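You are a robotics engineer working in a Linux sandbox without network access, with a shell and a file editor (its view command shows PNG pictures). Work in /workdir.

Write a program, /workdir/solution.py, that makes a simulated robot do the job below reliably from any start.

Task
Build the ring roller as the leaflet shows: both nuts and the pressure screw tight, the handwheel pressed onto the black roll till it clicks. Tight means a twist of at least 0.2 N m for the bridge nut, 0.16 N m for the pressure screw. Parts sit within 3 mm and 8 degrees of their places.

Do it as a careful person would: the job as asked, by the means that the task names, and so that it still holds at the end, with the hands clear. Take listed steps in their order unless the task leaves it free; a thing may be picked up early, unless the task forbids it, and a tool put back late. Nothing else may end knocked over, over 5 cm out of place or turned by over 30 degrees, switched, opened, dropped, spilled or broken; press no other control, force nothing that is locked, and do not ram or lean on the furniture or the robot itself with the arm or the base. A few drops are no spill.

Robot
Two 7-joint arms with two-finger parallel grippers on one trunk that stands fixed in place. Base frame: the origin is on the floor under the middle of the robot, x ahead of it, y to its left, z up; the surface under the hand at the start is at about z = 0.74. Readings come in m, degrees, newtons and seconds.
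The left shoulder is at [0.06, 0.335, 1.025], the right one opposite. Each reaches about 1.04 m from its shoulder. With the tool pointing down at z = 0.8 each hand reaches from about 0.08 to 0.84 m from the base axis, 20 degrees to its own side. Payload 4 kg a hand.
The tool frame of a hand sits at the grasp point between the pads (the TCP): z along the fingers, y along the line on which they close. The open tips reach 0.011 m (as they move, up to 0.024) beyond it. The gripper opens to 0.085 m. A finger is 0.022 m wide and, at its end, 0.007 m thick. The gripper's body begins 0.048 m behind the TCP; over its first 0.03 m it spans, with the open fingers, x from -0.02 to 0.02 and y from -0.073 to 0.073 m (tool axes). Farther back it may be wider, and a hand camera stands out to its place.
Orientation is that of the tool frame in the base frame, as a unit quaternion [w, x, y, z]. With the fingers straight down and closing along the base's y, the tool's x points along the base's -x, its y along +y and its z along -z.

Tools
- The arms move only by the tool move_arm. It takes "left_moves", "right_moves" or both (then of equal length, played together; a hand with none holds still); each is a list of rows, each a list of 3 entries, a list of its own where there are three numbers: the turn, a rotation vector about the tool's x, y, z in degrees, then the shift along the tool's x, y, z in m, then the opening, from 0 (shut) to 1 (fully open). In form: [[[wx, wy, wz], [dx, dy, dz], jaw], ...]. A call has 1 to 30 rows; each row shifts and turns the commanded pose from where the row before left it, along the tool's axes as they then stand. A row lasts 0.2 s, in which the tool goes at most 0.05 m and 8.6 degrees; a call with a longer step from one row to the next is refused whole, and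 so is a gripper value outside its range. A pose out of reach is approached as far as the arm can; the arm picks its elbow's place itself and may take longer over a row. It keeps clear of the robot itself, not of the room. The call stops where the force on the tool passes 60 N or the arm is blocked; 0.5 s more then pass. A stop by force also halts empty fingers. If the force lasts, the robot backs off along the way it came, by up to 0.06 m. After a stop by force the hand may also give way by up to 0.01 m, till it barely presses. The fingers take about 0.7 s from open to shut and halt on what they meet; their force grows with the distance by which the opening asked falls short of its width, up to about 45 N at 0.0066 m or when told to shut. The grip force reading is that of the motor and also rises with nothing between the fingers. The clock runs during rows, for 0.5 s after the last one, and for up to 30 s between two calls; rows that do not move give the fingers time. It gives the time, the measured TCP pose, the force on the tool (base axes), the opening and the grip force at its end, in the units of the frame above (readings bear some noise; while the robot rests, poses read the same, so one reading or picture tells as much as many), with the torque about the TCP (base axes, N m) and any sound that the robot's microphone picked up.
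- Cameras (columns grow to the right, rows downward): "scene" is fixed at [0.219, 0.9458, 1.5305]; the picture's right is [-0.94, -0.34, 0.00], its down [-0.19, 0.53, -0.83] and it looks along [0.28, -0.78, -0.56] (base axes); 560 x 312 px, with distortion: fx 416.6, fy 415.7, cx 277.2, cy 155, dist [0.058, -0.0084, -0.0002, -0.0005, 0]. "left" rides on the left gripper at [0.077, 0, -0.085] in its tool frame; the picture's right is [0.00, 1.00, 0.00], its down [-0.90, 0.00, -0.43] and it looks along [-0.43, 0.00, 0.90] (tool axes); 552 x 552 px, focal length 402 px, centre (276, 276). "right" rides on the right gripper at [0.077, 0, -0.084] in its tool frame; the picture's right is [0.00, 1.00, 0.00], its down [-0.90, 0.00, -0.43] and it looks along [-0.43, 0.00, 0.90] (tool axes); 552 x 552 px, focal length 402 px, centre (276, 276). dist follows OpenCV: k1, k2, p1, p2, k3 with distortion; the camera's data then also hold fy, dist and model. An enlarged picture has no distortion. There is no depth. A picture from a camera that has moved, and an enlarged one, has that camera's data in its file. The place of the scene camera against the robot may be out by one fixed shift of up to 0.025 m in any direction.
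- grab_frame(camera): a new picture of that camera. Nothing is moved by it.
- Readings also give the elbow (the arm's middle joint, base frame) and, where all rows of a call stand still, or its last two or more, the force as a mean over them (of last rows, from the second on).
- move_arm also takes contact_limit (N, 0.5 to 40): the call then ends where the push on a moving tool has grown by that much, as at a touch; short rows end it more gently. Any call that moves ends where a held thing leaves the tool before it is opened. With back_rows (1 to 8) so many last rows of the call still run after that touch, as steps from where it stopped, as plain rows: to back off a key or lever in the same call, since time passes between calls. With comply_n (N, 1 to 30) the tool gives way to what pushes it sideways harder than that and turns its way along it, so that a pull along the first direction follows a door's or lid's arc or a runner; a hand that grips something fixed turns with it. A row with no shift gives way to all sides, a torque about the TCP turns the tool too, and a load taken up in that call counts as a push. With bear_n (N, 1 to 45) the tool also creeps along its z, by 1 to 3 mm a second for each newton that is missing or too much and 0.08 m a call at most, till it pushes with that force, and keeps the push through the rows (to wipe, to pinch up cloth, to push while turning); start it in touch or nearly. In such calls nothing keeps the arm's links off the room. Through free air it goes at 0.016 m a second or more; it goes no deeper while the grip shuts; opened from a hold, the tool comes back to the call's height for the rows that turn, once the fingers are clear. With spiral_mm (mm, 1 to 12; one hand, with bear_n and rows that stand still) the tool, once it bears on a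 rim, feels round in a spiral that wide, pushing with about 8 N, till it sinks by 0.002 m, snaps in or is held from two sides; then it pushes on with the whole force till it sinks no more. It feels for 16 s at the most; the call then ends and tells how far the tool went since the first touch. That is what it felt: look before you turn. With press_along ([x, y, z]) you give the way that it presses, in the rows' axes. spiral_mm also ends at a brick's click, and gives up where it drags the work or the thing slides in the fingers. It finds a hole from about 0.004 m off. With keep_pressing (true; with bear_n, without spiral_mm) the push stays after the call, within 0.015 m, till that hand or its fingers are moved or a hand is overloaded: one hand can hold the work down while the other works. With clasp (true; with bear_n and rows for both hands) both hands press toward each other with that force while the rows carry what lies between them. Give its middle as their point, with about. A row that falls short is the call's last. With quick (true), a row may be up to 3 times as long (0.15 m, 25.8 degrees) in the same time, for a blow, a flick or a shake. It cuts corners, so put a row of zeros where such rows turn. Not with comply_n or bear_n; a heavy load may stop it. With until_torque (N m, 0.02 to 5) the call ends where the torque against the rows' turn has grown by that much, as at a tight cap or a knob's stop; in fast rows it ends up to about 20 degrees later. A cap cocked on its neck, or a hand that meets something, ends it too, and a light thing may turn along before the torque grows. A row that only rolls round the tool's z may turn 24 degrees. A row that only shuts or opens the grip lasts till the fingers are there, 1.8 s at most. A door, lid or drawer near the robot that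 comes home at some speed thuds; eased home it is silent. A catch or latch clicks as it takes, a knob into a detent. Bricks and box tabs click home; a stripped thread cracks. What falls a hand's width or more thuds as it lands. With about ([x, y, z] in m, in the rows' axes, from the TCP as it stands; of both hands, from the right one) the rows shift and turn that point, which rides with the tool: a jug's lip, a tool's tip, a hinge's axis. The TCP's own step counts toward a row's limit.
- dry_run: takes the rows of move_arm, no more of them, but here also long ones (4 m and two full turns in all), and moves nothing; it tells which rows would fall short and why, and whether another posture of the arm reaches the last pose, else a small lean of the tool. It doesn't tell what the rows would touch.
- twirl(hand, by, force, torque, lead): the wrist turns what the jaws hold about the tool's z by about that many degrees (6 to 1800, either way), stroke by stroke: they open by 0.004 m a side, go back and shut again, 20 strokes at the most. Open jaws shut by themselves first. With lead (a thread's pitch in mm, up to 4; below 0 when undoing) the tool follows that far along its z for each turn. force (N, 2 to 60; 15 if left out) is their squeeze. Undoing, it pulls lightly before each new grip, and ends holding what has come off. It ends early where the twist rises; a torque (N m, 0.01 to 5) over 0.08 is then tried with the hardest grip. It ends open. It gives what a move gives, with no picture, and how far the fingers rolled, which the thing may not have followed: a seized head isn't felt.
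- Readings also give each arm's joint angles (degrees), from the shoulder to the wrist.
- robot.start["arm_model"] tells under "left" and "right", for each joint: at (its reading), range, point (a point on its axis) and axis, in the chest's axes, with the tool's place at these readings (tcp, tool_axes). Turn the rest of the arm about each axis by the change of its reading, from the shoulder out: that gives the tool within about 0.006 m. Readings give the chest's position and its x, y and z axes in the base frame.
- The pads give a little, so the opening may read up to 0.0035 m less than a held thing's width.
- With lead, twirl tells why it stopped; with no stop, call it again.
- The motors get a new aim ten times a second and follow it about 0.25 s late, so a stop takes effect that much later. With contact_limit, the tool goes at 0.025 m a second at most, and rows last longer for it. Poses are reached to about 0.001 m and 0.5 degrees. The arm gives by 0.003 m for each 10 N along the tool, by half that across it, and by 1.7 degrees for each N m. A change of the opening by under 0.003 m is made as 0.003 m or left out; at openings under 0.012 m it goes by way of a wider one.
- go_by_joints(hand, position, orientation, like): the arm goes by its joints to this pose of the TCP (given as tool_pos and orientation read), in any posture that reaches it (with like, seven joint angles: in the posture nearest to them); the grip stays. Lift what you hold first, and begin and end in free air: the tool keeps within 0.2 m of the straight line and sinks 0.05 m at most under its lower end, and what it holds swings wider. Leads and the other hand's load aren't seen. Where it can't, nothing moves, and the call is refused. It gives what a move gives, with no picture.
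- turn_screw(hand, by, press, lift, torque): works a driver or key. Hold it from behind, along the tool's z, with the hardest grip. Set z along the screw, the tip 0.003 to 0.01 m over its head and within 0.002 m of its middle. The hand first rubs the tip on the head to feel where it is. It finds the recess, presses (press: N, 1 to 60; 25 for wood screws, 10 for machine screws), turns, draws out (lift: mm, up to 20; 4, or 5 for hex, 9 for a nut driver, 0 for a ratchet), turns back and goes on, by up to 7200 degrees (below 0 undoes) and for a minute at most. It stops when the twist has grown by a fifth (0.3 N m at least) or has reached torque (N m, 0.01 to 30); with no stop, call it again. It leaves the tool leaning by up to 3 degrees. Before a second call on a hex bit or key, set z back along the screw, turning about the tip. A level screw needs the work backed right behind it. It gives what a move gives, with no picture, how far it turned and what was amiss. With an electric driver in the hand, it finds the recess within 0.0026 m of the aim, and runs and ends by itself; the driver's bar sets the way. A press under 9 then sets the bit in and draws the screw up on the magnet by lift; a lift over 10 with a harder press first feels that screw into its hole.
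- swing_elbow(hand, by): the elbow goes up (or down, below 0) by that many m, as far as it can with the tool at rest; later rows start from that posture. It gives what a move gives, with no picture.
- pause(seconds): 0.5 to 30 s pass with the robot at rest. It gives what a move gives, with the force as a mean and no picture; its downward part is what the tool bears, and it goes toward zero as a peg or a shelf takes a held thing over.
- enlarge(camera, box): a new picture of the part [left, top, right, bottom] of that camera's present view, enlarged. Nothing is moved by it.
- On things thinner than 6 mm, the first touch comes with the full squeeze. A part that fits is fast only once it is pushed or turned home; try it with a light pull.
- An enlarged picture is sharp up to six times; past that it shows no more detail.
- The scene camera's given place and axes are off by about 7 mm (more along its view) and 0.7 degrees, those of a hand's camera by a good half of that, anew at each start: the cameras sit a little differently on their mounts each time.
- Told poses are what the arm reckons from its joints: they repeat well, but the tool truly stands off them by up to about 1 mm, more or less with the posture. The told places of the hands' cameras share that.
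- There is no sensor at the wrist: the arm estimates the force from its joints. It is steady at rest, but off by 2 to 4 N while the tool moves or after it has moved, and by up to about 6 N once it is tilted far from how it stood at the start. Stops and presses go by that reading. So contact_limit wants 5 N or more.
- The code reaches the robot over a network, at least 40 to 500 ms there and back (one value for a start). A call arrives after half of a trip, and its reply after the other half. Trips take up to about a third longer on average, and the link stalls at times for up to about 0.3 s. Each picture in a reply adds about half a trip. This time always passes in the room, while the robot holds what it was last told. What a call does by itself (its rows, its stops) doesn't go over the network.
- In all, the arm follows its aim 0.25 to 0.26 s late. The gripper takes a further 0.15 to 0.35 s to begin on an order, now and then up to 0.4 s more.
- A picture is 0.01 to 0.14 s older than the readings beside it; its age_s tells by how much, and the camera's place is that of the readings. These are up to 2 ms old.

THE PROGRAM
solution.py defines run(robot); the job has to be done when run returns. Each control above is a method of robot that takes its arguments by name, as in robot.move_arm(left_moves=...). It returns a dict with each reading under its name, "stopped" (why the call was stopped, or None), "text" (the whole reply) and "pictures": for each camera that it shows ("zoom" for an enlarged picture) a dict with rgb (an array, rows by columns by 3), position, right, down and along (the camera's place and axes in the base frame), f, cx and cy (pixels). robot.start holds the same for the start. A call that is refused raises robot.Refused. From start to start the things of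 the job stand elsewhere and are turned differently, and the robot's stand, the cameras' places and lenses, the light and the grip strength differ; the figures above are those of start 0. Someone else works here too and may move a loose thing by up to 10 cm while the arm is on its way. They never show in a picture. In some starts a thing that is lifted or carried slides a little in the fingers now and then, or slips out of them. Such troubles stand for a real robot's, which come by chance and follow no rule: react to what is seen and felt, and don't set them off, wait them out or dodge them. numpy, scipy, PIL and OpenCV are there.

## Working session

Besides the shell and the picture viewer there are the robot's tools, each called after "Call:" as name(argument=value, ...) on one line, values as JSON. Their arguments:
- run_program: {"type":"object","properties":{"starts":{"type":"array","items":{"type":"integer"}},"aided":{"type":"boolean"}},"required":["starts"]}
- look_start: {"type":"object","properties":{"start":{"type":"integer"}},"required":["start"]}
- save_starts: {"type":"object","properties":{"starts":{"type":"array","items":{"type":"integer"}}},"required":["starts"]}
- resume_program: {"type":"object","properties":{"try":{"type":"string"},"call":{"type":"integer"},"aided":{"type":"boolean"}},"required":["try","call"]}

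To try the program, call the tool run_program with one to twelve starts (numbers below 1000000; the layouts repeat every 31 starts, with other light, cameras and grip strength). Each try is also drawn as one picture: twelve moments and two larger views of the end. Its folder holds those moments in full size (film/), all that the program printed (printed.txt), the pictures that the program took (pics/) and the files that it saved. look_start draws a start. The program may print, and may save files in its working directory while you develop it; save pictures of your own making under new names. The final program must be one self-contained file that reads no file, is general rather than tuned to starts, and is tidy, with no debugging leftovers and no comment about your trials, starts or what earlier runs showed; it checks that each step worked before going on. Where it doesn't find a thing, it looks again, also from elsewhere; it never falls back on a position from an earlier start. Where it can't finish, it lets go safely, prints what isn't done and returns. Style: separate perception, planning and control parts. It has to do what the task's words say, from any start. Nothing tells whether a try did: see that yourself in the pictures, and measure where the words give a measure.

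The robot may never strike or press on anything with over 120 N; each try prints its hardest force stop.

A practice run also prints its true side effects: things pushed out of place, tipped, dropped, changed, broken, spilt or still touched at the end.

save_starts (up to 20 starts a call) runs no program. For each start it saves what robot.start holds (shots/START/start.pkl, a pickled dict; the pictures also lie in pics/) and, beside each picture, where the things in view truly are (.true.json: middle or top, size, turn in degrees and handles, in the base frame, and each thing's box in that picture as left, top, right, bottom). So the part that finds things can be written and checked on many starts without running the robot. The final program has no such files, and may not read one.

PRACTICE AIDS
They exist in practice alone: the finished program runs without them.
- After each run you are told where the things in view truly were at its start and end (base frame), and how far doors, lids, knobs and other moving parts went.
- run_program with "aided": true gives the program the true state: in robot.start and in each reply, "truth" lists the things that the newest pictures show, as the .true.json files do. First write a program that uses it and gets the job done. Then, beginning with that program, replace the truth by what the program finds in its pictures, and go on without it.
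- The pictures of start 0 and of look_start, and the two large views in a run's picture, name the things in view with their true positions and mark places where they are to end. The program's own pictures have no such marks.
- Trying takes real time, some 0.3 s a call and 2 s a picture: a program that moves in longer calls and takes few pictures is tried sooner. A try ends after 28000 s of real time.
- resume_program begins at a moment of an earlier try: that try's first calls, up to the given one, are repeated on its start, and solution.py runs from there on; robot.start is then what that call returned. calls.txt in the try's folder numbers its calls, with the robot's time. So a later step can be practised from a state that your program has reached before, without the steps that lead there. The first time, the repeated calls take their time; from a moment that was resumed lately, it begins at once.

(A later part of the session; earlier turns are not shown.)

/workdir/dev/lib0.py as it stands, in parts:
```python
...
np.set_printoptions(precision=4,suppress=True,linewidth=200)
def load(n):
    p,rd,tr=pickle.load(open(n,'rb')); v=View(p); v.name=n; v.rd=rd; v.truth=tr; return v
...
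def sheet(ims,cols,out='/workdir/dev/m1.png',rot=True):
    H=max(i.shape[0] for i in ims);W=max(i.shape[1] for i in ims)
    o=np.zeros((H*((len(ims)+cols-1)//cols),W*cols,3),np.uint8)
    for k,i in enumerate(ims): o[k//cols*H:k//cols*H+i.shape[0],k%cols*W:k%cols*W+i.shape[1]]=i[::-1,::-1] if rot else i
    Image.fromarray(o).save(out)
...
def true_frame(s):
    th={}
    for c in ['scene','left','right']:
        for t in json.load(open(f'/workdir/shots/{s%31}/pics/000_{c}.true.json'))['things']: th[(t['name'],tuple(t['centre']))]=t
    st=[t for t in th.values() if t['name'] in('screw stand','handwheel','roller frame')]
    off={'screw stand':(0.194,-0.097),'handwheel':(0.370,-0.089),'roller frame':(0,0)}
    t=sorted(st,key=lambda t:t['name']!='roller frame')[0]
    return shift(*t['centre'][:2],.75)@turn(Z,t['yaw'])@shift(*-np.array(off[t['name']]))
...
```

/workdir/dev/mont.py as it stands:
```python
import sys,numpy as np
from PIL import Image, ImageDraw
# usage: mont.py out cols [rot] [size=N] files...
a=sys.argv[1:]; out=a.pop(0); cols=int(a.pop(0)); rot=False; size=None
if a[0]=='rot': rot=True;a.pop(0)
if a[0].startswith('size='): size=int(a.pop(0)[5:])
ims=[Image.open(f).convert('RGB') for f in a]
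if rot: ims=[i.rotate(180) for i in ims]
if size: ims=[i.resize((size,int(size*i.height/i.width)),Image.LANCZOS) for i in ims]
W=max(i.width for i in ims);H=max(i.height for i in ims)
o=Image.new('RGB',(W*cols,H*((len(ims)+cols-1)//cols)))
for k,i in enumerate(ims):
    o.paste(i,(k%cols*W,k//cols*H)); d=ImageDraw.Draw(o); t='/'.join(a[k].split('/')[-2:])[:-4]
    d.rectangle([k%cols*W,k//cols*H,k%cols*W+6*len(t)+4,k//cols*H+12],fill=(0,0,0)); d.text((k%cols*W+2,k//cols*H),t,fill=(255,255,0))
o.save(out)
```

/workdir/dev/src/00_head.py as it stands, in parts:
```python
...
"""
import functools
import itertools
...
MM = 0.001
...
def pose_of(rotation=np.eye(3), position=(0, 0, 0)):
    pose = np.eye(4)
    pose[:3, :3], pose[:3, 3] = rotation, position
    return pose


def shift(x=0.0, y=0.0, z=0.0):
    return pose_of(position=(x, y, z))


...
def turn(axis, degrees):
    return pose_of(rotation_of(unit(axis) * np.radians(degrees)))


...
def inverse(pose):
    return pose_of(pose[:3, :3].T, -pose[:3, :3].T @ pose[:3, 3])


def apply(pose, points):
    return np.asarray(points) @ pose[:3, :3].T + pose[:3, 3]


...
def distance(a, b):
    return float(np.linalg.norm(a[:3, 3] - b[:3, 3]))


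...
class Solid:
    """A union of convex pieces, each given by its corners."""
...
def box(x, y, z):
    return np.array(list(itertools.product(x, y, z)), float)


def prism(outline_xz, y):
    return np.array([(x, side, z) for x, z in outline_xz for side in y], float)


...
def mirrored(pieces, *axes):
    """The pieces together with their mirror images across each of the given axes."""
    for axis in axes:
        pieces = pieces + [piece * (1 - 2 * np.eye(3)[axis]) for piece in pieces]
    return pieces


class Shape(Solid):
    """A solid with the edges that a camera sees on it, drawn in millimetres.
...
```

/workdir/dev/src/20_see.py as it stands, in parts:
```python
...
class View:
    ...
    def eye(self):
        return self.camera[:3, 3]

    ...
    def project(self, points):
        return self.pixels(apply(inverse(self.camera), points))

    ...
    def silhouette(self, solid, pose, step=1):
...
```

View /workdir/dev/m.png

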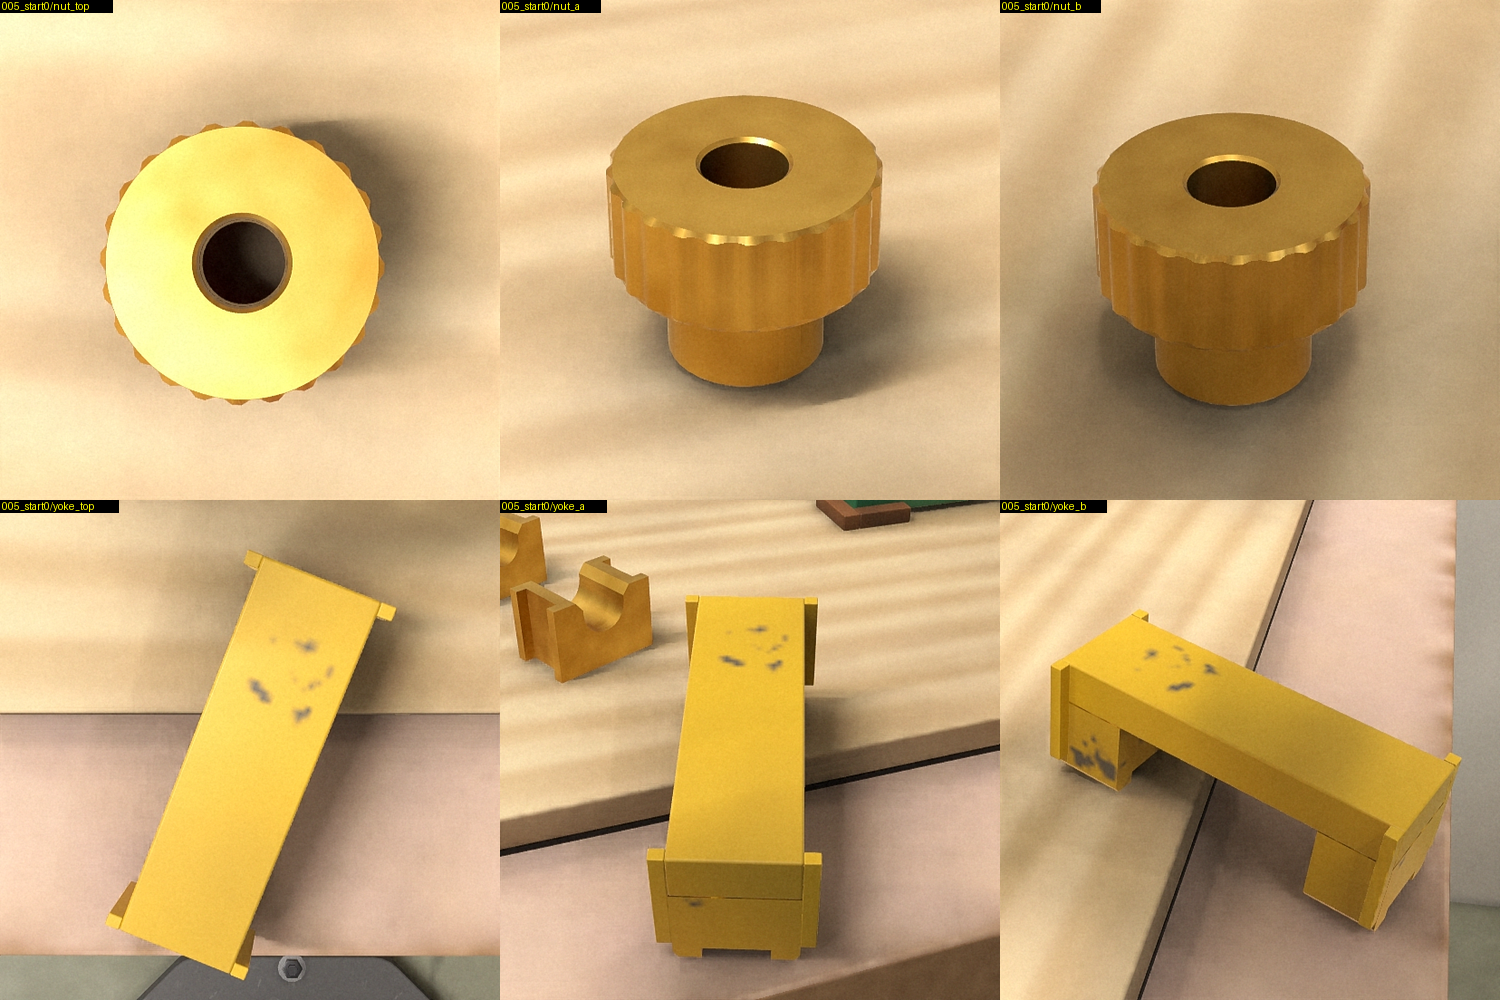

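```bash
cd /workdir; cat > dev/t7.py <<'E'
exec(open('/workdir/dev/lib0.py').read())
v=load('/workdir/runs/003_start0/leaf.pkl')
d=pickle.load(open('/workdir/shots/0/start.pkl','rb'))
a=cv2.resize(v.rgb,None,fx=1.5,fy=1.5,interpolation=cv2.INTER_CUBIC)
b=cv2.resize(d['pictures']['scene']['rgb'][20:190,110:280],(828,828),interpolation=cv2.INTER_CUBIC)
sheet([a,b],2,rot=False)
print(d['arm_model']['right'])
for s in range(31):
    F=true_frame(s); d=pickle.load(open(f'/workdir/shots/{s}/start.pkl','rb')); B=inverse(F)
    f=lambda p: apply(B,np.array(p,float))[:2].round(2)
    print(s,F[:2,3].round(2),round(np.degrees(np.arctan2(F[1,0],F[0,0]))+90),'shL',f([.06,.335,0]),'shR',f([.06,-.335,0]),'L',f(d['left_tool_pos']),round(d['left_tool_pos'][2],2),'R',f(d['right_tool_pos']),round(d['right_tool_pos'][2],2),'elR',f(d['right_elbow']),d['chest position'][2])
E
python3 dev/t7.py
```

```text
{'at': [-43.26, 37.01, -84.9, 90.42, 36.91, 86.53, 137.03], 'range': [[-175.0, 175.0], [-126.0, 126.0], [-175.0, 175.0], [2.0, 145.0], [-175.0, 175.0], [-117.0, 117.0], [-175.0, 175.0]], 'point': [[0.06, -0.33, -0.1284], [0.0563, -0.3339, 0.0], [0.1442, -0.4253, 0.168], [0.2331, -0.5082, 0.3398], [0.3821, -0.3627, 0.3313], [0.4595, -0.2905, 0.325], [0.4595, -0.2903, 0.1575]], 'axis': [[0.0, 0.0, 1.0], [0.6853, 0.7282, 0.0], [-0.4383, 0.4125, -0.7986], [-0.5184, 0.6098, 0.5995], [-0.731, -0.6797, 0.0593], [-0.6809, 0.7323, 0.0], [-0.0008, -0.0008, 1.0]], 'slides': [False, False, False, False, False, False, False], 'tcp': [0.4596, -0.2902, 0.0155], 'tool_axes': [[-1.0, 0.001, -0.0008], [0.001, 1.0, 0.0008], [0.0008, 0.0008, -1.0]]}
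0 [ 0.6  -0.16] 0 shL [-0.49 -0.54] shR [ 0.18 -0.54] L [-0.32 -0.08] 1.02 R [ 0.13 -0.14] 1.04 elR [ 0.35 -0.37] 1.0248
1 [ 0.68 -0.19] -7 shL [-0.44 -0.68] shR [ 0.22 -0.6 ] L [-0.23 -0.26] 1.1 R [ 0.11 -0.2 ] 1.04 elR [ 0.33 -0.42] 1.0248
2 [ 0.56 -0.06] 6 shL [-0.45 -0.46] shR [ 0.22 -0.53] L [-0.28 -0.13] 1.1 R [ 0.11 -0.06] 1.01 elR [ 0.26 -0.32] 1.0247
3 [ 0.49 -0.15] -7 shL [-0.43 -0.49] shR [ 0.23 -0.4 ] L [-0.41 -0.06] 1.05 R [ 0.04 -0.06] 1.11 elR [ 0.26 -0.29] 1.0247
4 [ 0.63 -0.14] 1 shL [-0.49 -0.56] shR [ 0.18 -0.57] L [-0.27 -0.18] 1.08 R [ 0.09 -0.14] 1.05 elR [ 0.27 -0.39] 1.0249
5 [ 0.53 -0.08] 5 shL [-0.46 -0.43] shR [ 0.21 -0.49] L [-0.29 -0.  ] 1.05 R [ 0.09 -0.03] 1.04 elR [ 0.26 -0.29] 1.0248
6 [ 0.68 -0.16] 0 shL [-0.49 -0.62] shR [ 0.18 -0.62] L [-0.36 -0.18] 1.02 R [ 0.07 -0.19] 1.06 elR [ 0.26 -0.44] 1.0247
7 [ 0.66 -0.14] -5 shL [-0.43 -0.64] shR [ 0.24 -0.58] L [-0.31 -0.17] 1.04 R [ 0.09 -0.25] 1.09 elR [ 0.3  -0.48] 1.0248
8 [ 0.53 -0.12] 2 shL [-0.47 -0.45] shR [ 0.2  -0.48] L [-0.33 -0.1 ] 1.1 R [ 0.11 -0.04] 1.02 elR [ 0.31 -0.28] 1.0248
9 [ 0.68 -0.18] 1 shL [-0.53 -0.61] shR [ 0.14 -0.62] L [-0.32 -0.23] 1.09 R [-0.01 -0.26] 1.06 elR [ 0.16 -0.51] 1.0248
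10 [0.63 0.07] 7 shL [-0.34 -0.54] shR [ 0.33 -0.62] L [-0.32 -0.06] 1.03 R [ 0.11 -0.19] 1.08 elR [ 0.32 -0.42] 1.0248
11 [0.54 0.44] 39 shL [-0.22 -0.44] shR [ 0.3  -0.86] L [-0.17 -0.01] 1.11 R [ 0.2  -0.38] 1.06 elR [ 0.27 -0.69] 1.0248
12 [0.62 0.01] 2 shL [-0.35 -0.54] shR [ 0.32 -0.57] L [-0.7  -0.25] 1.03 R [ 0.08 -0.17] 1.11 elR [ 0.27 -0.42] 1.0249
13 [ 0.6  -0.09] 0 shL [-0.42 -0.54] shR [ 0.25 -0.54] L [-0.29 -0.09] 1.02 R [ 0.09 -0.09] 1.02 elR [ 0.28 -0.33] 1.0248
14 [0.6  0.36] 41 shL [-0.34 -0.42] shR [ 0.17 -0.86] L [-0.21 -0.07] 1.09 R [ 0.11 -0.39] 1.01 elR [ 0.15 -0.69] 1.0248
15 [ 0.65 -0.09] -4 shL [-0.39 -0.62] shR [ 0.28 -0.57] L [-0.33 -0.19] 1.04 R [ 0.17 -0.15] 1.06 elR [ 0.38 -0.39] 1.0246
16 [ 0.66 -0.09] 4 shL [-0.46 -0.57] shR [ 0.21 -0.62] L [-0.43 -0.1 ] 1.01 R [ 0.05 -0.14] 1.02 elR [ 0.22 -0.4 ] 1.0248
17 [ 0.68 -0.01] 2 shL [-0.37 -0.61] shR [ 0.3  -0.63] L [-0.29 -0.2 ] 1.07 R [ 0.13 -0.25] 1.06 elR [ 0.31 -0.51] 1.0248
18 [ 0.7  -0.04] 1 shL [-0.39 -0.64] shR [ 0.28 -0.65] L [-0.23 -0.28] 1.07 R [ 0.14 -0.28] 1.07 elR [ 0.3  -0.54] 1.0249
19 [0.46 0.  ] -5 shL [-0.3  -0.43] shR [ 0.37 -0.37] L [-0.25 -0.  ] 1.02 R [ 0.14 -0.01] 1.11 elR [ 0.36 -0.23] 1.0247
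20 [ 0.5  -0.51] -47 shL [-0.25 -0.92] shR [ 0.21 -0.43] L [-0.37 -0.33] 1.09 R [0.4 0. ] 1.03 elR [ 0.25 -0.26] 1.0249
21 [ 0.6 -0.1] -6 shL [-0.38 -0.59] shR [ 0.29 -0.52] L [-0.19 -0.18] 1.03 R [ 0.17 -0.11] 1.09 elR [ 0.39 -0.34] 1.0249
22 [ 0.6  -0.08] 0 shL [-0.41 -0.54] shR [ 0.26 -0.54] L [-0.21 -0.16] 1.11 R [ 0.13 -0.19] 1.11 elR [ 0.34 -0.43] 1.025
23 [ 0.46 -0.54] -43 shL [-0.36 -0.89] shR [ 0.13 -0.43] L [-0.32 -0.31] 1.07 R [ 0.   -0.09] 1.08 elR [ 0.08 -0.4 ] 1.0248
24 [ 0.72 -0.15] -6 shL [-0.41 -0.7 ] shR [ 0.25 -0.63] L [-0.24 -0.3 ] 1.04 R [ 0.09 -0.3 ] 1.1 elR [ 0.27 -0.55] 1.0248
25 [ 0.57 -0.45] -40 shL [-0.27 -0.89] shR [ 0.24 -0.46] L [-0.26 -0.26] 1.02 R [ 0.1 -0.1] 1.09 elR [ 0.13 -0.41] 1.0248
26 [0.67 0.06] 4 shL [-0.32 -0.59] shR [ 0.35 -0.63] L [-0.28 -0.21] 1.1 R [ 0.09 -0.3 ] 1.05 elR [ 0.29 -0.53] 1.0249
27 [ 0.5  -0.13] -6 shL [-0.42 -0.48] shR [ 0.25 -0.41] L [-0.24 -0.07] 1.03 R [ 0.16 -0.02] 1.07 elR [ 0.37 -0.25] 1.0249
28 [ 0.45 -0.61] -49 shL [-0.33 -0.97] shR [ 0.11 -0.46] L [-0.31 -0.47] 1.03 R [-0.02 -0.13] 1.07 elR [ 0.07 -0.42] 1.0249
29 [ 0.64 -0.07] 3 shL [-0.43 -0.55] shR [ 0.23 -0.59] L [-0.29 -0.21] 1.08 R [ 0.06 -0.2 ] 1.09 elR [ 0.23 -0.46] 1.0249
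30 [ 0.63 -0.13] -1 shL [-0.46 -0.58] shR [ 0.21 -0.57] L [-0.29 -0.21] 1.11 R [ 0.05 -0.21] 1.06 elR [ 0.25 -0.44] 1.0249
```

View /workdir/dev/m1.png

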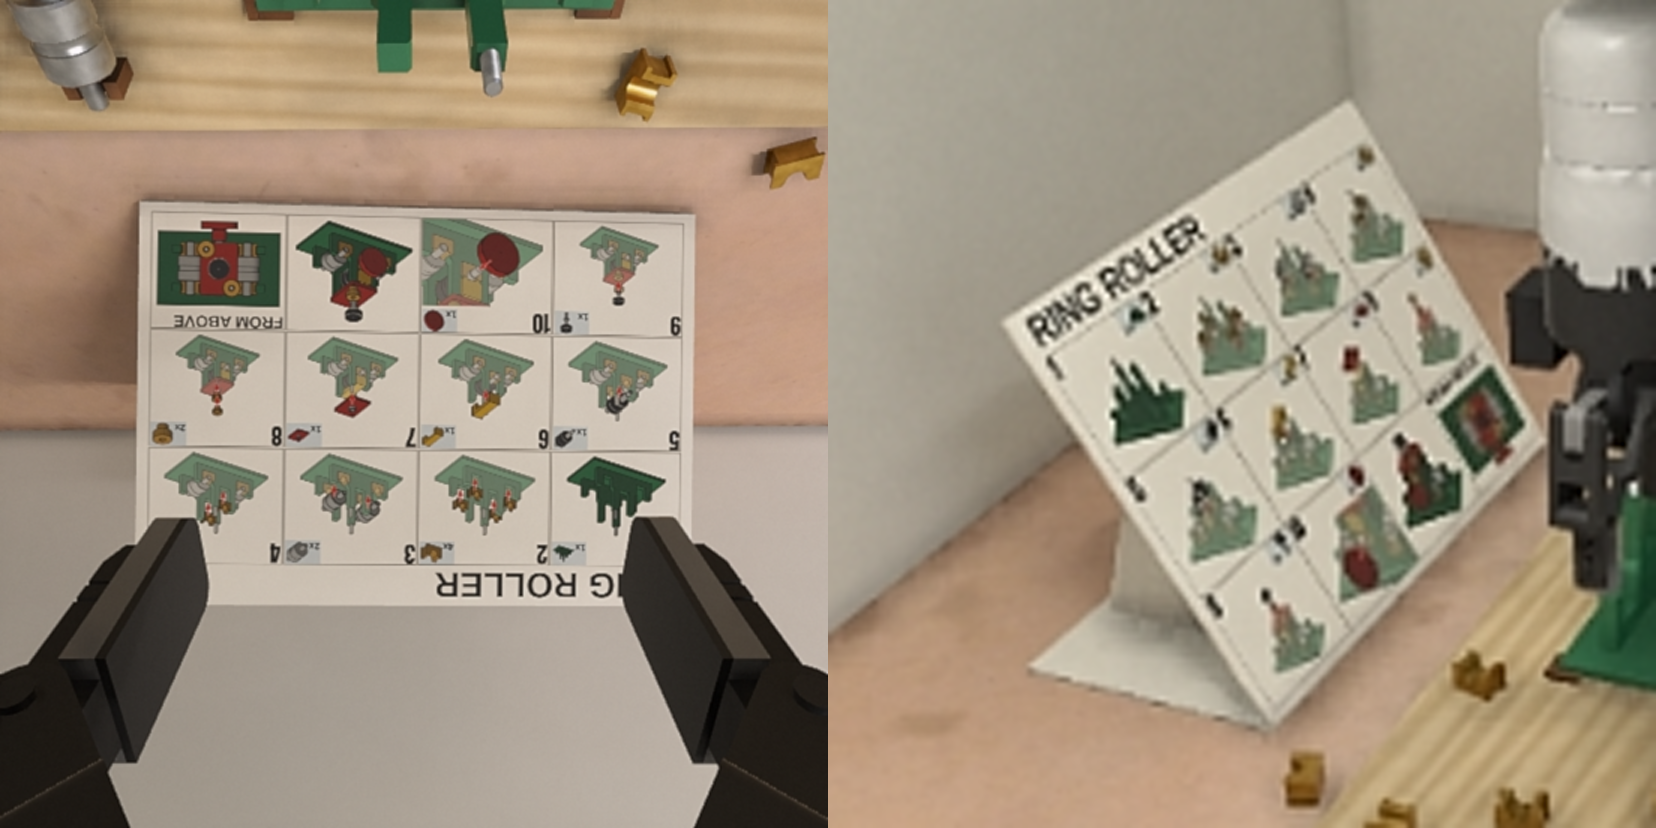

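```bash
cd /workdir; cat > dev/t7.py <<'E'
exec(open('/workdir/dev/lib0.py').read())
v=load('/workdir/runs/003_start0/leaf.pkl'); v.camera=v.told@pickle.load(open('/workdir/dev/cal0_right.pkl','rb'))
F=true_frame(0)
obs=np.array([(138.5,202),(695,214),(135.5,604),(690,603.5)])/1.5-.17
def P(x): return F@shift(x[0],x[1],-.008)@turn(Z,x[2])@turn(X,-x[3])
def res(x):
    c=np.array([(x[4]/2,0,0),(-x[4]/2,0,0),(x[4]/2,0,x[5]),(-x[4]/2,0,x[5])])
    return (v.project(apply(P(x),c))-obs).ravel()
r=least_squares(res,[0,.2,0,25,.42,.3]);print(r.x,r.fun)
x=r.x
# rectify leaflet
xs=np.arange(-.23,.23,.0005);zs=np.arange(.33,-.02,-.0005)
g=np.stack([*np.meshgrid(xs,zs)],-1);g=np.dstack([g[...,0],0*g[...,0],g[...,1]])
im=cv2.remap(v.rgb,v.project(apply(P(x),g)).astype(np.float32),None,cv2.INTER_CUBIC)
L=im.mean(2)
col=np.median(L[150:620],0);row=np.median(L[:,60:860],1)
from scipy.signal import find_peaks
print(xs[find_peaks(-col,prominence=8)[0]]*1000,zs[find_peaks(-row,prominence=8)[0]]*1000)
sheet([im],1,rot=False)
E
python3 dev/t7.py
```

```text
[ 0.0067  0.2057 -2.0882 30.3831  0.425   0.3026] [ 0.0828  0.1947  0.082  -0.1983 -0.0865 -0.423  -0.0788  0.4327]
[-203.  -165.  -161.  -153.  -143.  -102.5  -61.5  -51.5  -41.   -36.   -26.5   -0.5   40.5   51.5   62.5  102.   133.5  153.5  163.5  171.5  179.   203.5  215. ] [272.5 206.  183.5 116.5  95.   66.   33.    7.   -2. ]
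```

View /workdir/dev/m1.png

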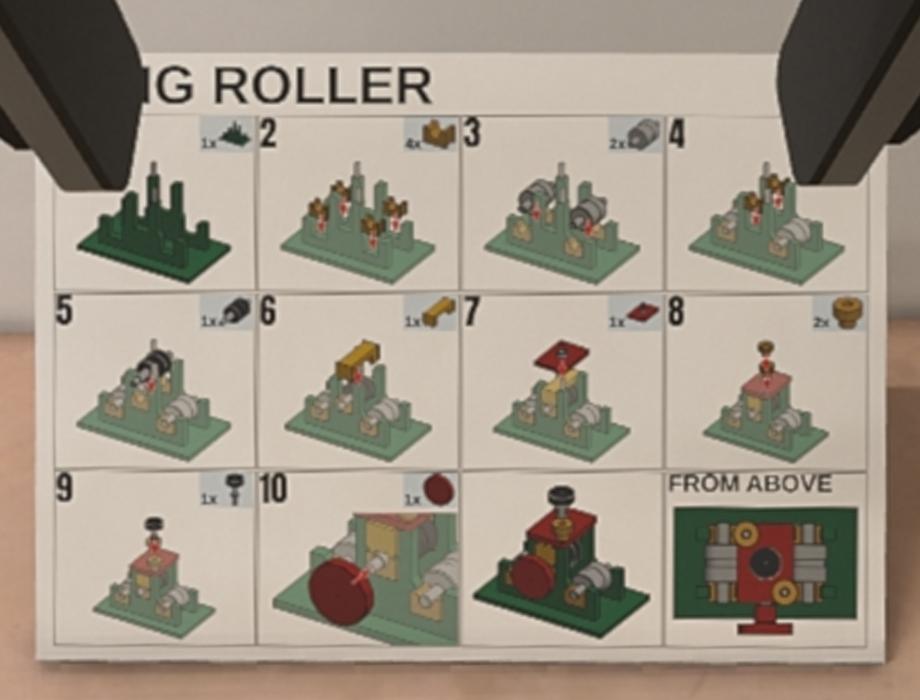

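```bash
cd /workdir
python3 dev/mont.py dev/m.png 3 rot size=500 runs/006_start0/grip0_c.png runs/006_start0/grip90_c.png runs/006_start0/grip45.png runs/006_start0/own25.png runs/006_start0/own50.png runs/006_start0/own100.png
```

```text
(no output)
```

View /workdir/dev/m.png

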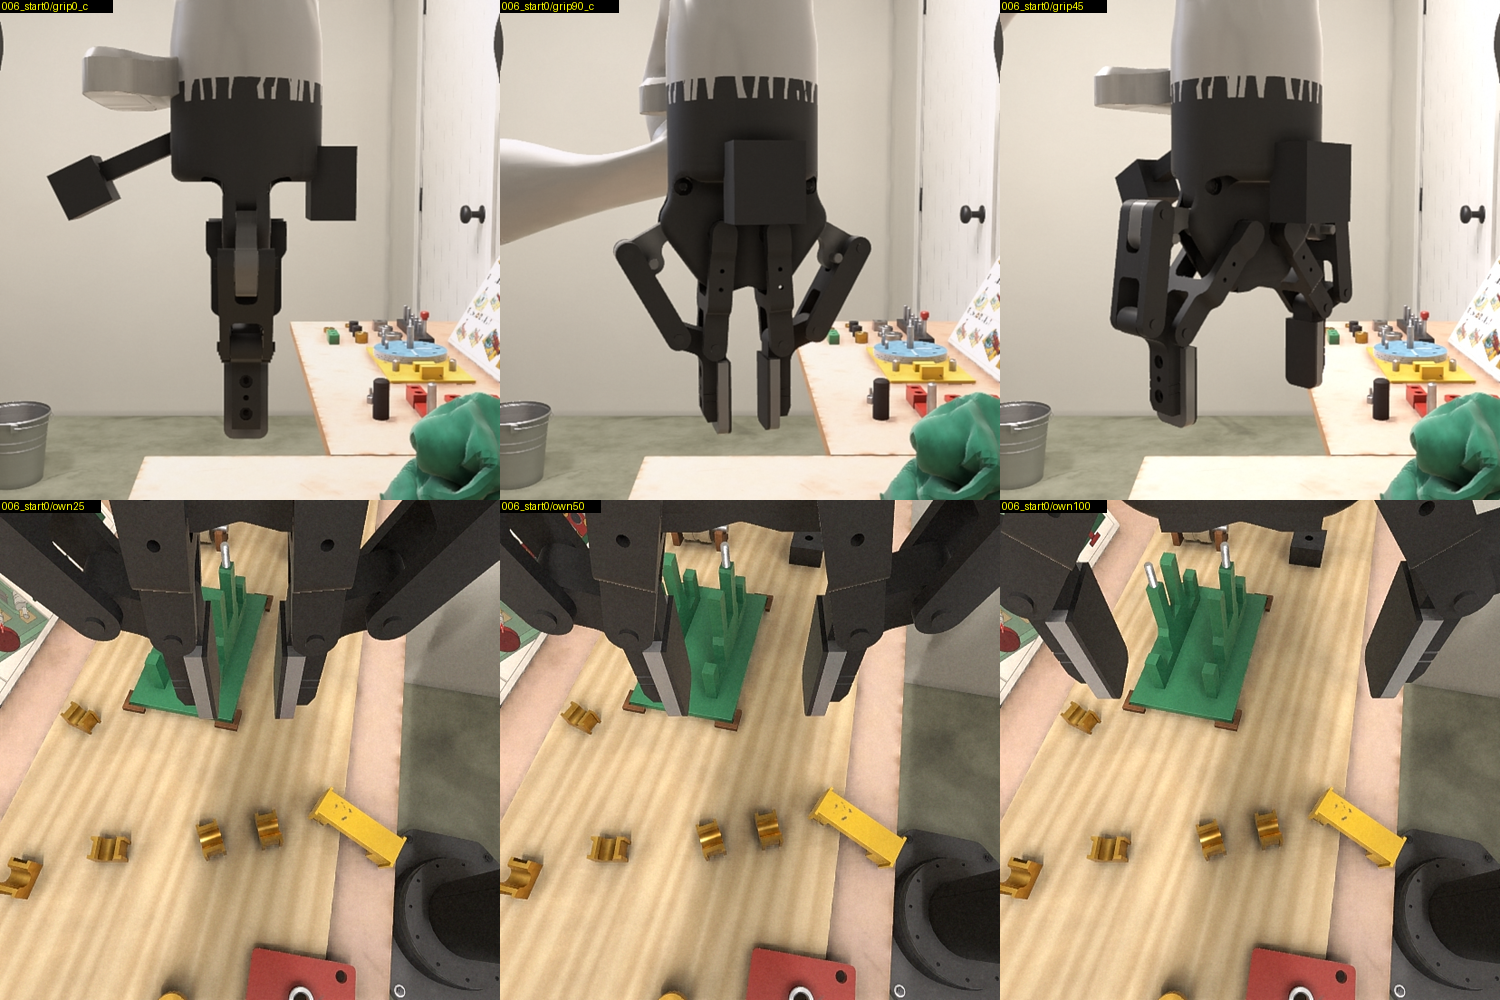

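```bash
cd /workdir; cat > dev/src/10_models.py <<'E'


# ======================================================================================
# Models: the kit, its bench and the gripper, drawn in millimetres
# ======================================================================================
# The frame's axes serve for the whole bench: x to the robot's right, y away from the robot,
# z up from the board.


def frame_shape():
    cheek = (24, 36)
    quarter = [box((0, 72.2), cheek, (10, 26)),
               box((0, 12.4), cheek, (26, 52)),
               prism([(56.55, 26), (72.2, 26), (72.2, 52), (58.55, 52), (56.55, 49)], cheek),
               prism([(12.4, 26), (31.75, 26), (31.75, 49), (27, 56), (12.4, 56)], cheek),
               prism([(12.4, 56), (27, 56), (27, 104), (14.4, 104), (12.4, 101)], cheek)]
    stud = [(4, 104), (4, 125), (3, 126)]
    return Shape([box((-95, 95), (-58, 58), (2, 10))] + mirrored(quarter, 0, 1),
                 [((20, -30), stud), ((-20, 30), stud)], spacing=2.5)


def block_shape():
    faces = (-9.5, 9.5)
    bed = [(6.35 * np.sin(a), 16 - 6.35 * np.cos(a)) for a in np.radians(np.arange(0, 91, 18))]
    half = [prism([(x0, 0), (x1, 0), (x1, z1), (x0, z0)], faces)
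            for (x0, z0), (x1, z1) in zip(bed, bed[1:])]
    half.append(prism([(6.35, 0), (12, 0), (12, 20), (8.35, 20), (6.35, 17.45)], faces))
    return Shape(mirrored(half, 0) + mirrored([box((12, 15), (6.58, 9.5), (0, 20))], 0, 1),
                 spacing=1.2)


def roll_shape(*end):
    body = [[(17.5, -20), (19, -18.5), (19, -4)], [(17, -4), (17, 4)],
            [(19, 4), (19, 18.5), (17.5, 20)], [(5.3, -42), (6, -41.3), (6, -20)]]
    return Shape(drums=[((0, 0), profile) for profile in body + list(end)], spacing=2)


def yoke_shape():
    leg = box((-12, 12), (23.6, 39.6), (2, 18))
    trim = [box((12, 15), (36.6, 39.6), (4, 28)), box((6.5, 12), (23.6, 39.6), (0, 2))]
    return Shape([box((-12, 12), (-39.6, 39.6), (18, 28))] + mirrored([leg], 1)
                 + mirrored(trim, 0, 1), spacing=2)


def plate_shape():
    corner = np.radians(np.arange(0, 91, 22.5))
    slab = np.array([(25 + 4 * np.cos(a), 37 + 4 * np.sin(a), z) for a in corner for z in (0, 8)])
    holes = [(at, 4.45, z) for at in ((20, -30), (-20, 30)) for z in (0, 8)]
    return Shape([np.vstack(mirrored([slab], 0, 1))], [((0, 0), [(9.4, 8), (9.4, 15.5)])],
                 holes + [((0, 0), 6.3, 16)], spacing=2)


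def turned_shape(profiles, rims=(), spacing=1.5):
    return Shape(drums=[((0, 0), profile) for profile in profiles],
                 rims=[((0, 0), radius, z) for radius, z in rims], spacing=spacing)


UPRIGHT, UPSIDE_DOWN = np.eye(4), turn(X, 180)
ON_SIDE, ON_END = turn(X, 90), turn(Y, 90)


@dataclasses.dataclass(eq=False)
class Kind:
    """A kind of part.

    rests are the ways in which it can lie. A turned part is the same all round its z, any
    other after half a turn. Each grip is (closing axis, width, patches), the patches being
    the rectangles on which the pads bear: (range across, range along z).
    """
    name: str
    shape: Shape
    colour: str
    count: int
    rests: tuple
    turned: bool = False
    grips: tuple = ()


FRAME = Kind("frame", frame_shape(), "green", 1, (UPRIGHT,))
BLOCK = Kind("bearing block", block_shape(), "yellow", 6, (UPRIGHT, ON_SIDE, ON_END, UPSIDE_DOWN),
             grips=((Y, 19, [((-15, 15), (0, 10)), ((-15, -7), (10, 20)), ((7, 15), (10, 20))]),
                    (X, 30, [((-9.5, -6.5), (0, 20)), ((6.5, 9.5), (0, 20))])))
ROLL_GRIPS = ((Y, 38, [((0, 0), (-18, -4)), ((0, 0), (4, 18))]),)
IDLER = Kind("idler roll", roll_shape([(6, 20), (6, 41.3), (5.3, 42)]), "grey", 2, (ON_END,),
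             turned=True, grips=ROLL_GRIPS)
DRIVE = Kind("drive roll", roll_shape([(6, 20), (6, 44)], [(5, 44), (5, 58), (3.3, 60)]), "grey",
             1, (ON_END,), turned=True, grips=ROLL_GRIPS)
YOKE = Kind("yoke", yoke_shape(), "yellow", 1, (UPRIGHT, ON_END, UPSIDE_DOWN),
            grips=((X, 24, [((-24, 24), (18, 28))]), (Y, 79.2, [((-12, 12), (4, 28))])))
PLATE = Kind("bridge plate", plate_shape(), "red", 1, (UPRIGHT, UPSIDE_DOWN),
             grips=((X, 58, [((-36, 36), (0, 8))]),))
NUT = Kind("bridge nut", turned_shape([[(8, 0), (8, 10)], [(13.3, 10), (13.3, 21.4), (12.9, 22)]],
                                      [(4.8, 0), (4.8, 22)], spacing=1.2),
           "yellow", 2, (UPRIGHT, ON_END, UPSIDE_DOWN), turned=True,
           grips=((Y, 27, [((0, 0), (10, 22))]),))
SCREW = Kind("pressure screw",
             turned_shape([[(4, 0), (4.8, 1), (4.8, 18.5)], [(8, 18.5), (8, 22.5)],
                           [(5, 22.5), (5, 45)], [(16.6, 45), (16.6, 57)]]),
             "grey", 1, (turn(Y, 75), ON_END, UPRIGHT, UPSIDE_DOWN), turned=True,
             grips=((Y, 34, [((0, 0), (45, 57))]),))
WHEEL = Kind("handwheel", turned_shape([[(29, 0), (29, 12)], [(11, 12), (11, 30)]], [(6.3, 30)], 2),
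             "red", 1, (ON_END, UPRIGHT), turned=True, grips=((Y, 58, [((0, 0), (0, 12))]),))
STAND = Kind("screw stand", Shape([box((-22, 22), (-22, 22), (0, 26))], rims=[((0, 0), 5.5, 26)],
                                  spacing=2), "grey", 1, (UPRIGHT,))
LOOSE_KINDS = (BLOCK, NUT, YOKE, PLATE, WHEEL, IDLER, DRIVE, SCREW, STAND)


@dataclasses.dataclass(eq=False)
class Seat:
    """A place that takes a part, in the axes of the part that it belongs to.

    The part goes in along the way, and first meets the seat when it is still depth short.
    A part with a pitch is screwed home, to that twist.
    """
    name: str
    kind: Kind
    place: np.ndarray
    depth: float
    host: Kind = FRAME
    way: tuple = (0, 0, -1)
    pitch: float = 0.0
    twist: float = 0.0


def at(x, y, z):
    return shift(x * MM, y * MM, z * MM)


TO_FRONT, TO_BACK = turn(Z, -90) @ ON_END, turn(Z, 90) @ ON_END
ROWS, SIDES = (("back", 30), ("front", -30)), (("left", -44.15), ("right", 44.15))
LEAFLET_STEPS = (
    [Seat(f"{row} {side} block", BLOCK, at(x, y, 26), 27 * MM)
     for row, y in ROWS for side, x in SIDES]
    + [Seat(f"{side} idler", IDLER, at(x, 0, 41.65) @ TO_FRONT, 23 * MM) for side, x in SIDES]
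    + [Seat(f"{row} middle block", BLOCK, at(0, y, 52), 52 * MM) for row, y in ROWS]
    + [Seat("drive roll", DRIVE, at(0, 0, 67.65) @ TO_FRONT, 42 * MM),
       Seat("yoke", YOKE, at(0, 0, 72), 32 * MM),
       Seat("bridge plate", PLATE, at(0, 0, 104), 22 * MM)]
    + [Seat(f"{row} nut", NUT, at(-y / 1.5, y, 112), 14 * MM, pitch=1.25, twist=0.2)
       for row, y in ROWS]
    + [Seat("pressure screw", SCREW, at(0, 0, -4), 20 * MM, host=PLATE, pitch=1.5, twist=0.16),
       Seat("handwheel", WHEEL, at(0, -74, 67.65) @ TO_BACK, 16 * MM, way=(0, 1, 0))])
IN_STAND = Seat("stand", SCREW, at(0, 0, 7.5), 18.5 * MM, host=STAND)

TABLE_LEVEL = -10 * MM
BOARD_SPAN = np.array([(-430, -186), (430, 131)]) * MM
WORK_SPAN = np.array([(-560, -243), (560, 330)]) * MM
WALLS = np.array([620, 580]) * MM
CRADLES = (195, 275, 355)
BOARD = Solid([box(*BOARD_SPAN.T, (TABLE_LEVEL, 0))])
FITTINGS = Solid([piece * MM for piece in
                  mirrored([box((75, 103), (40, 64), (0, 6))], 0, 1)
                  + [box((x - 16, x + 16), (y - 5, y + 5), (0, 26))
                     for x in CRADLES for y in (26, 90)]
                  + [box((339, 401), (-113, -85), (0, 12))]])
CLOTH_CORNER = Solid([box((-800, -520), (0, 340), (-10, 90)) * MM])
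CARD = Shape([apply(turn(X, -30), box((-212.5, 212.5), (0, 3), (2, 305)))], spacing=6)
LEAFLET = Solid([np.vstack([CARD.corners, box((-0.213, 0.213), (0, 0.16), (0, 0.003))])])

PAD_LENGTH, PAD_HALF_WIDTH, FULL_OPENING = 37.5 * MM, 11 * MM, 85 * MM
HAND_BODY = Solid([piece * MM for piece in [
    np.vstack([box((-13, 13), (-20, 20), (-48, -49)), box((-13, 13), (-43, 43), (-85, -101))]),
    np.vstack([circle(39, -101, 12), circle(39, -170, 12), circle(47, -310, 12)]),
    box((38, 99), (-14, 14), (-120, -81.5)), box((30, 80), (-45, 45), (-169, -136)),
    box((-53, -30), (-18, 18), (-118, -82))]])
CAMERA_IN_TOOL = at(77, 0, -85) @ turn(Y, -25.5) @ turn(Z, 90)


def tip_reach(width):
    """How far the fingertips reach beyond the tool centre at an opening."""
    return (np.sqrt(57.5 ** 2 - (width / MM / 2 - 5.7) ** 2) - 33) * MM


@functools.cache
def fingers(millimetres):
    """Both fingers with their links, in the tool's axes, at an opening."""
    half, tip, shut = millimetres / 2, tip_reach(millimetres * MM) / MM, 1 - millimetres / 85

    def link(half_width, *joints):
        return np.array([(x, y + dy, z + dz) for y, z, radius in joints
                         for dy, dz, _ in circle(radius, 0, 8) for x in (-half_width, half_width)])

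    knuckle = (half + 7.5, tip - 44.5, 6.3)
    pad = [(0, 0), (7.5, 0), (12.5, 5), (14, 40), (0, 40)]
    return Solid([piece * MM for piece in mirrored([
        np.array([(x, half + y, tip - z) for y, z in pad for x in (-11, 11)]),
        link(14, knuckle, (half + 25.5, tip - 51, 7), (62 - 7 * shut ** 2, 24 * shut - 87, 10)),
        link(19.5, (13.2, -77.5, 6.3), (0.7 * half + 9.2, 0.7 * tip - 54.4, 6.3)),
        link(14, (13.2, -77.5, 6.3), knuckle)], 1)])
E
sed -i 's/^import functools/import dataclasses\nimport functools/' dev/src/00_head.py
cat > dev/lib.py <<'E'
import pickle,sys,time,json,glob
for f in sorted(glob.glob('/workdir/dev/src/*.py')): exec(compile(open(f).read(),f,'exec'))
from PIL import Image
np.set_printoptions(precision=4,suppress=True,linewidth=200)
_s=open('/workdir/dev/lib0.py').read(); exec(_s[_s.index('def load'):])
E
cat > dev/t7.py <<'E'
exec(open('/workdir/dev/lib.py').read())
cal=pickle.load(open('/workdir/dev/cal0_right.pkl','rb'))
ims=[]
for n in (25,50,100):
    v=load(f'/workdir/runs/006_start0/own{n}.pkl')
    for h in('left','right'):
        q=v.rd[h+'_orientation'];T=pose_of(Rotation.from_quat(q[1:]+q[:1]).as_matrix(),v.rd[h+'_tool_pos'])
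        if distance(T,v.told)<.13:break
    print(h,inverse(CAMERA_IN_TOOL)@inverse(T)@v.told)
    v.camera=v.told@pickle.load(open(f'/workdir/dev/cal0_{h}.pkl','rb'))
    m=v.silhouette(fingers(round(v.rd[h+'_width']*1000)),T)|v.silhouette(Solid(HAND_BODY.pieces[:1]),T)
    im=v.rgb.copy();im[cv2.morphologyEx(m.astype(np.uint8),cv2.MORPH_GRADIENT,np.ones((2,2)))>0]=(0,255,255);ims.append(im)
sheet(ims,3)
E
time python3 dev/t7.py
```

```text
left [[ 1.      0.002  -0.0011 -0.0001]
 [-0.002   1.      0.0007  0.0003]
 [ 0.0011 -0.0007  1.      0.    ]
 [ 0.      0.      0.      1.    ]]
left [[ 1.      0.002  -0.0011 -0.0001]
 [-0.002   1.      0.0007  0.0003]
 [ 0.0011 -0.0007  1.      0.    ]
 [ 0.      0.      0.      1.    ]]
left [[ 1.      0.002  -0.0011 -0.0001]
 [-0.002   1.      0.0008  0.0003]
 [ 0.0011 -0.0008  1.      0.    ]
 [ 0.      0.      0.      1.    ]]
real	0m1.235s
user	0m1.332s
sys	0m0.112s
```

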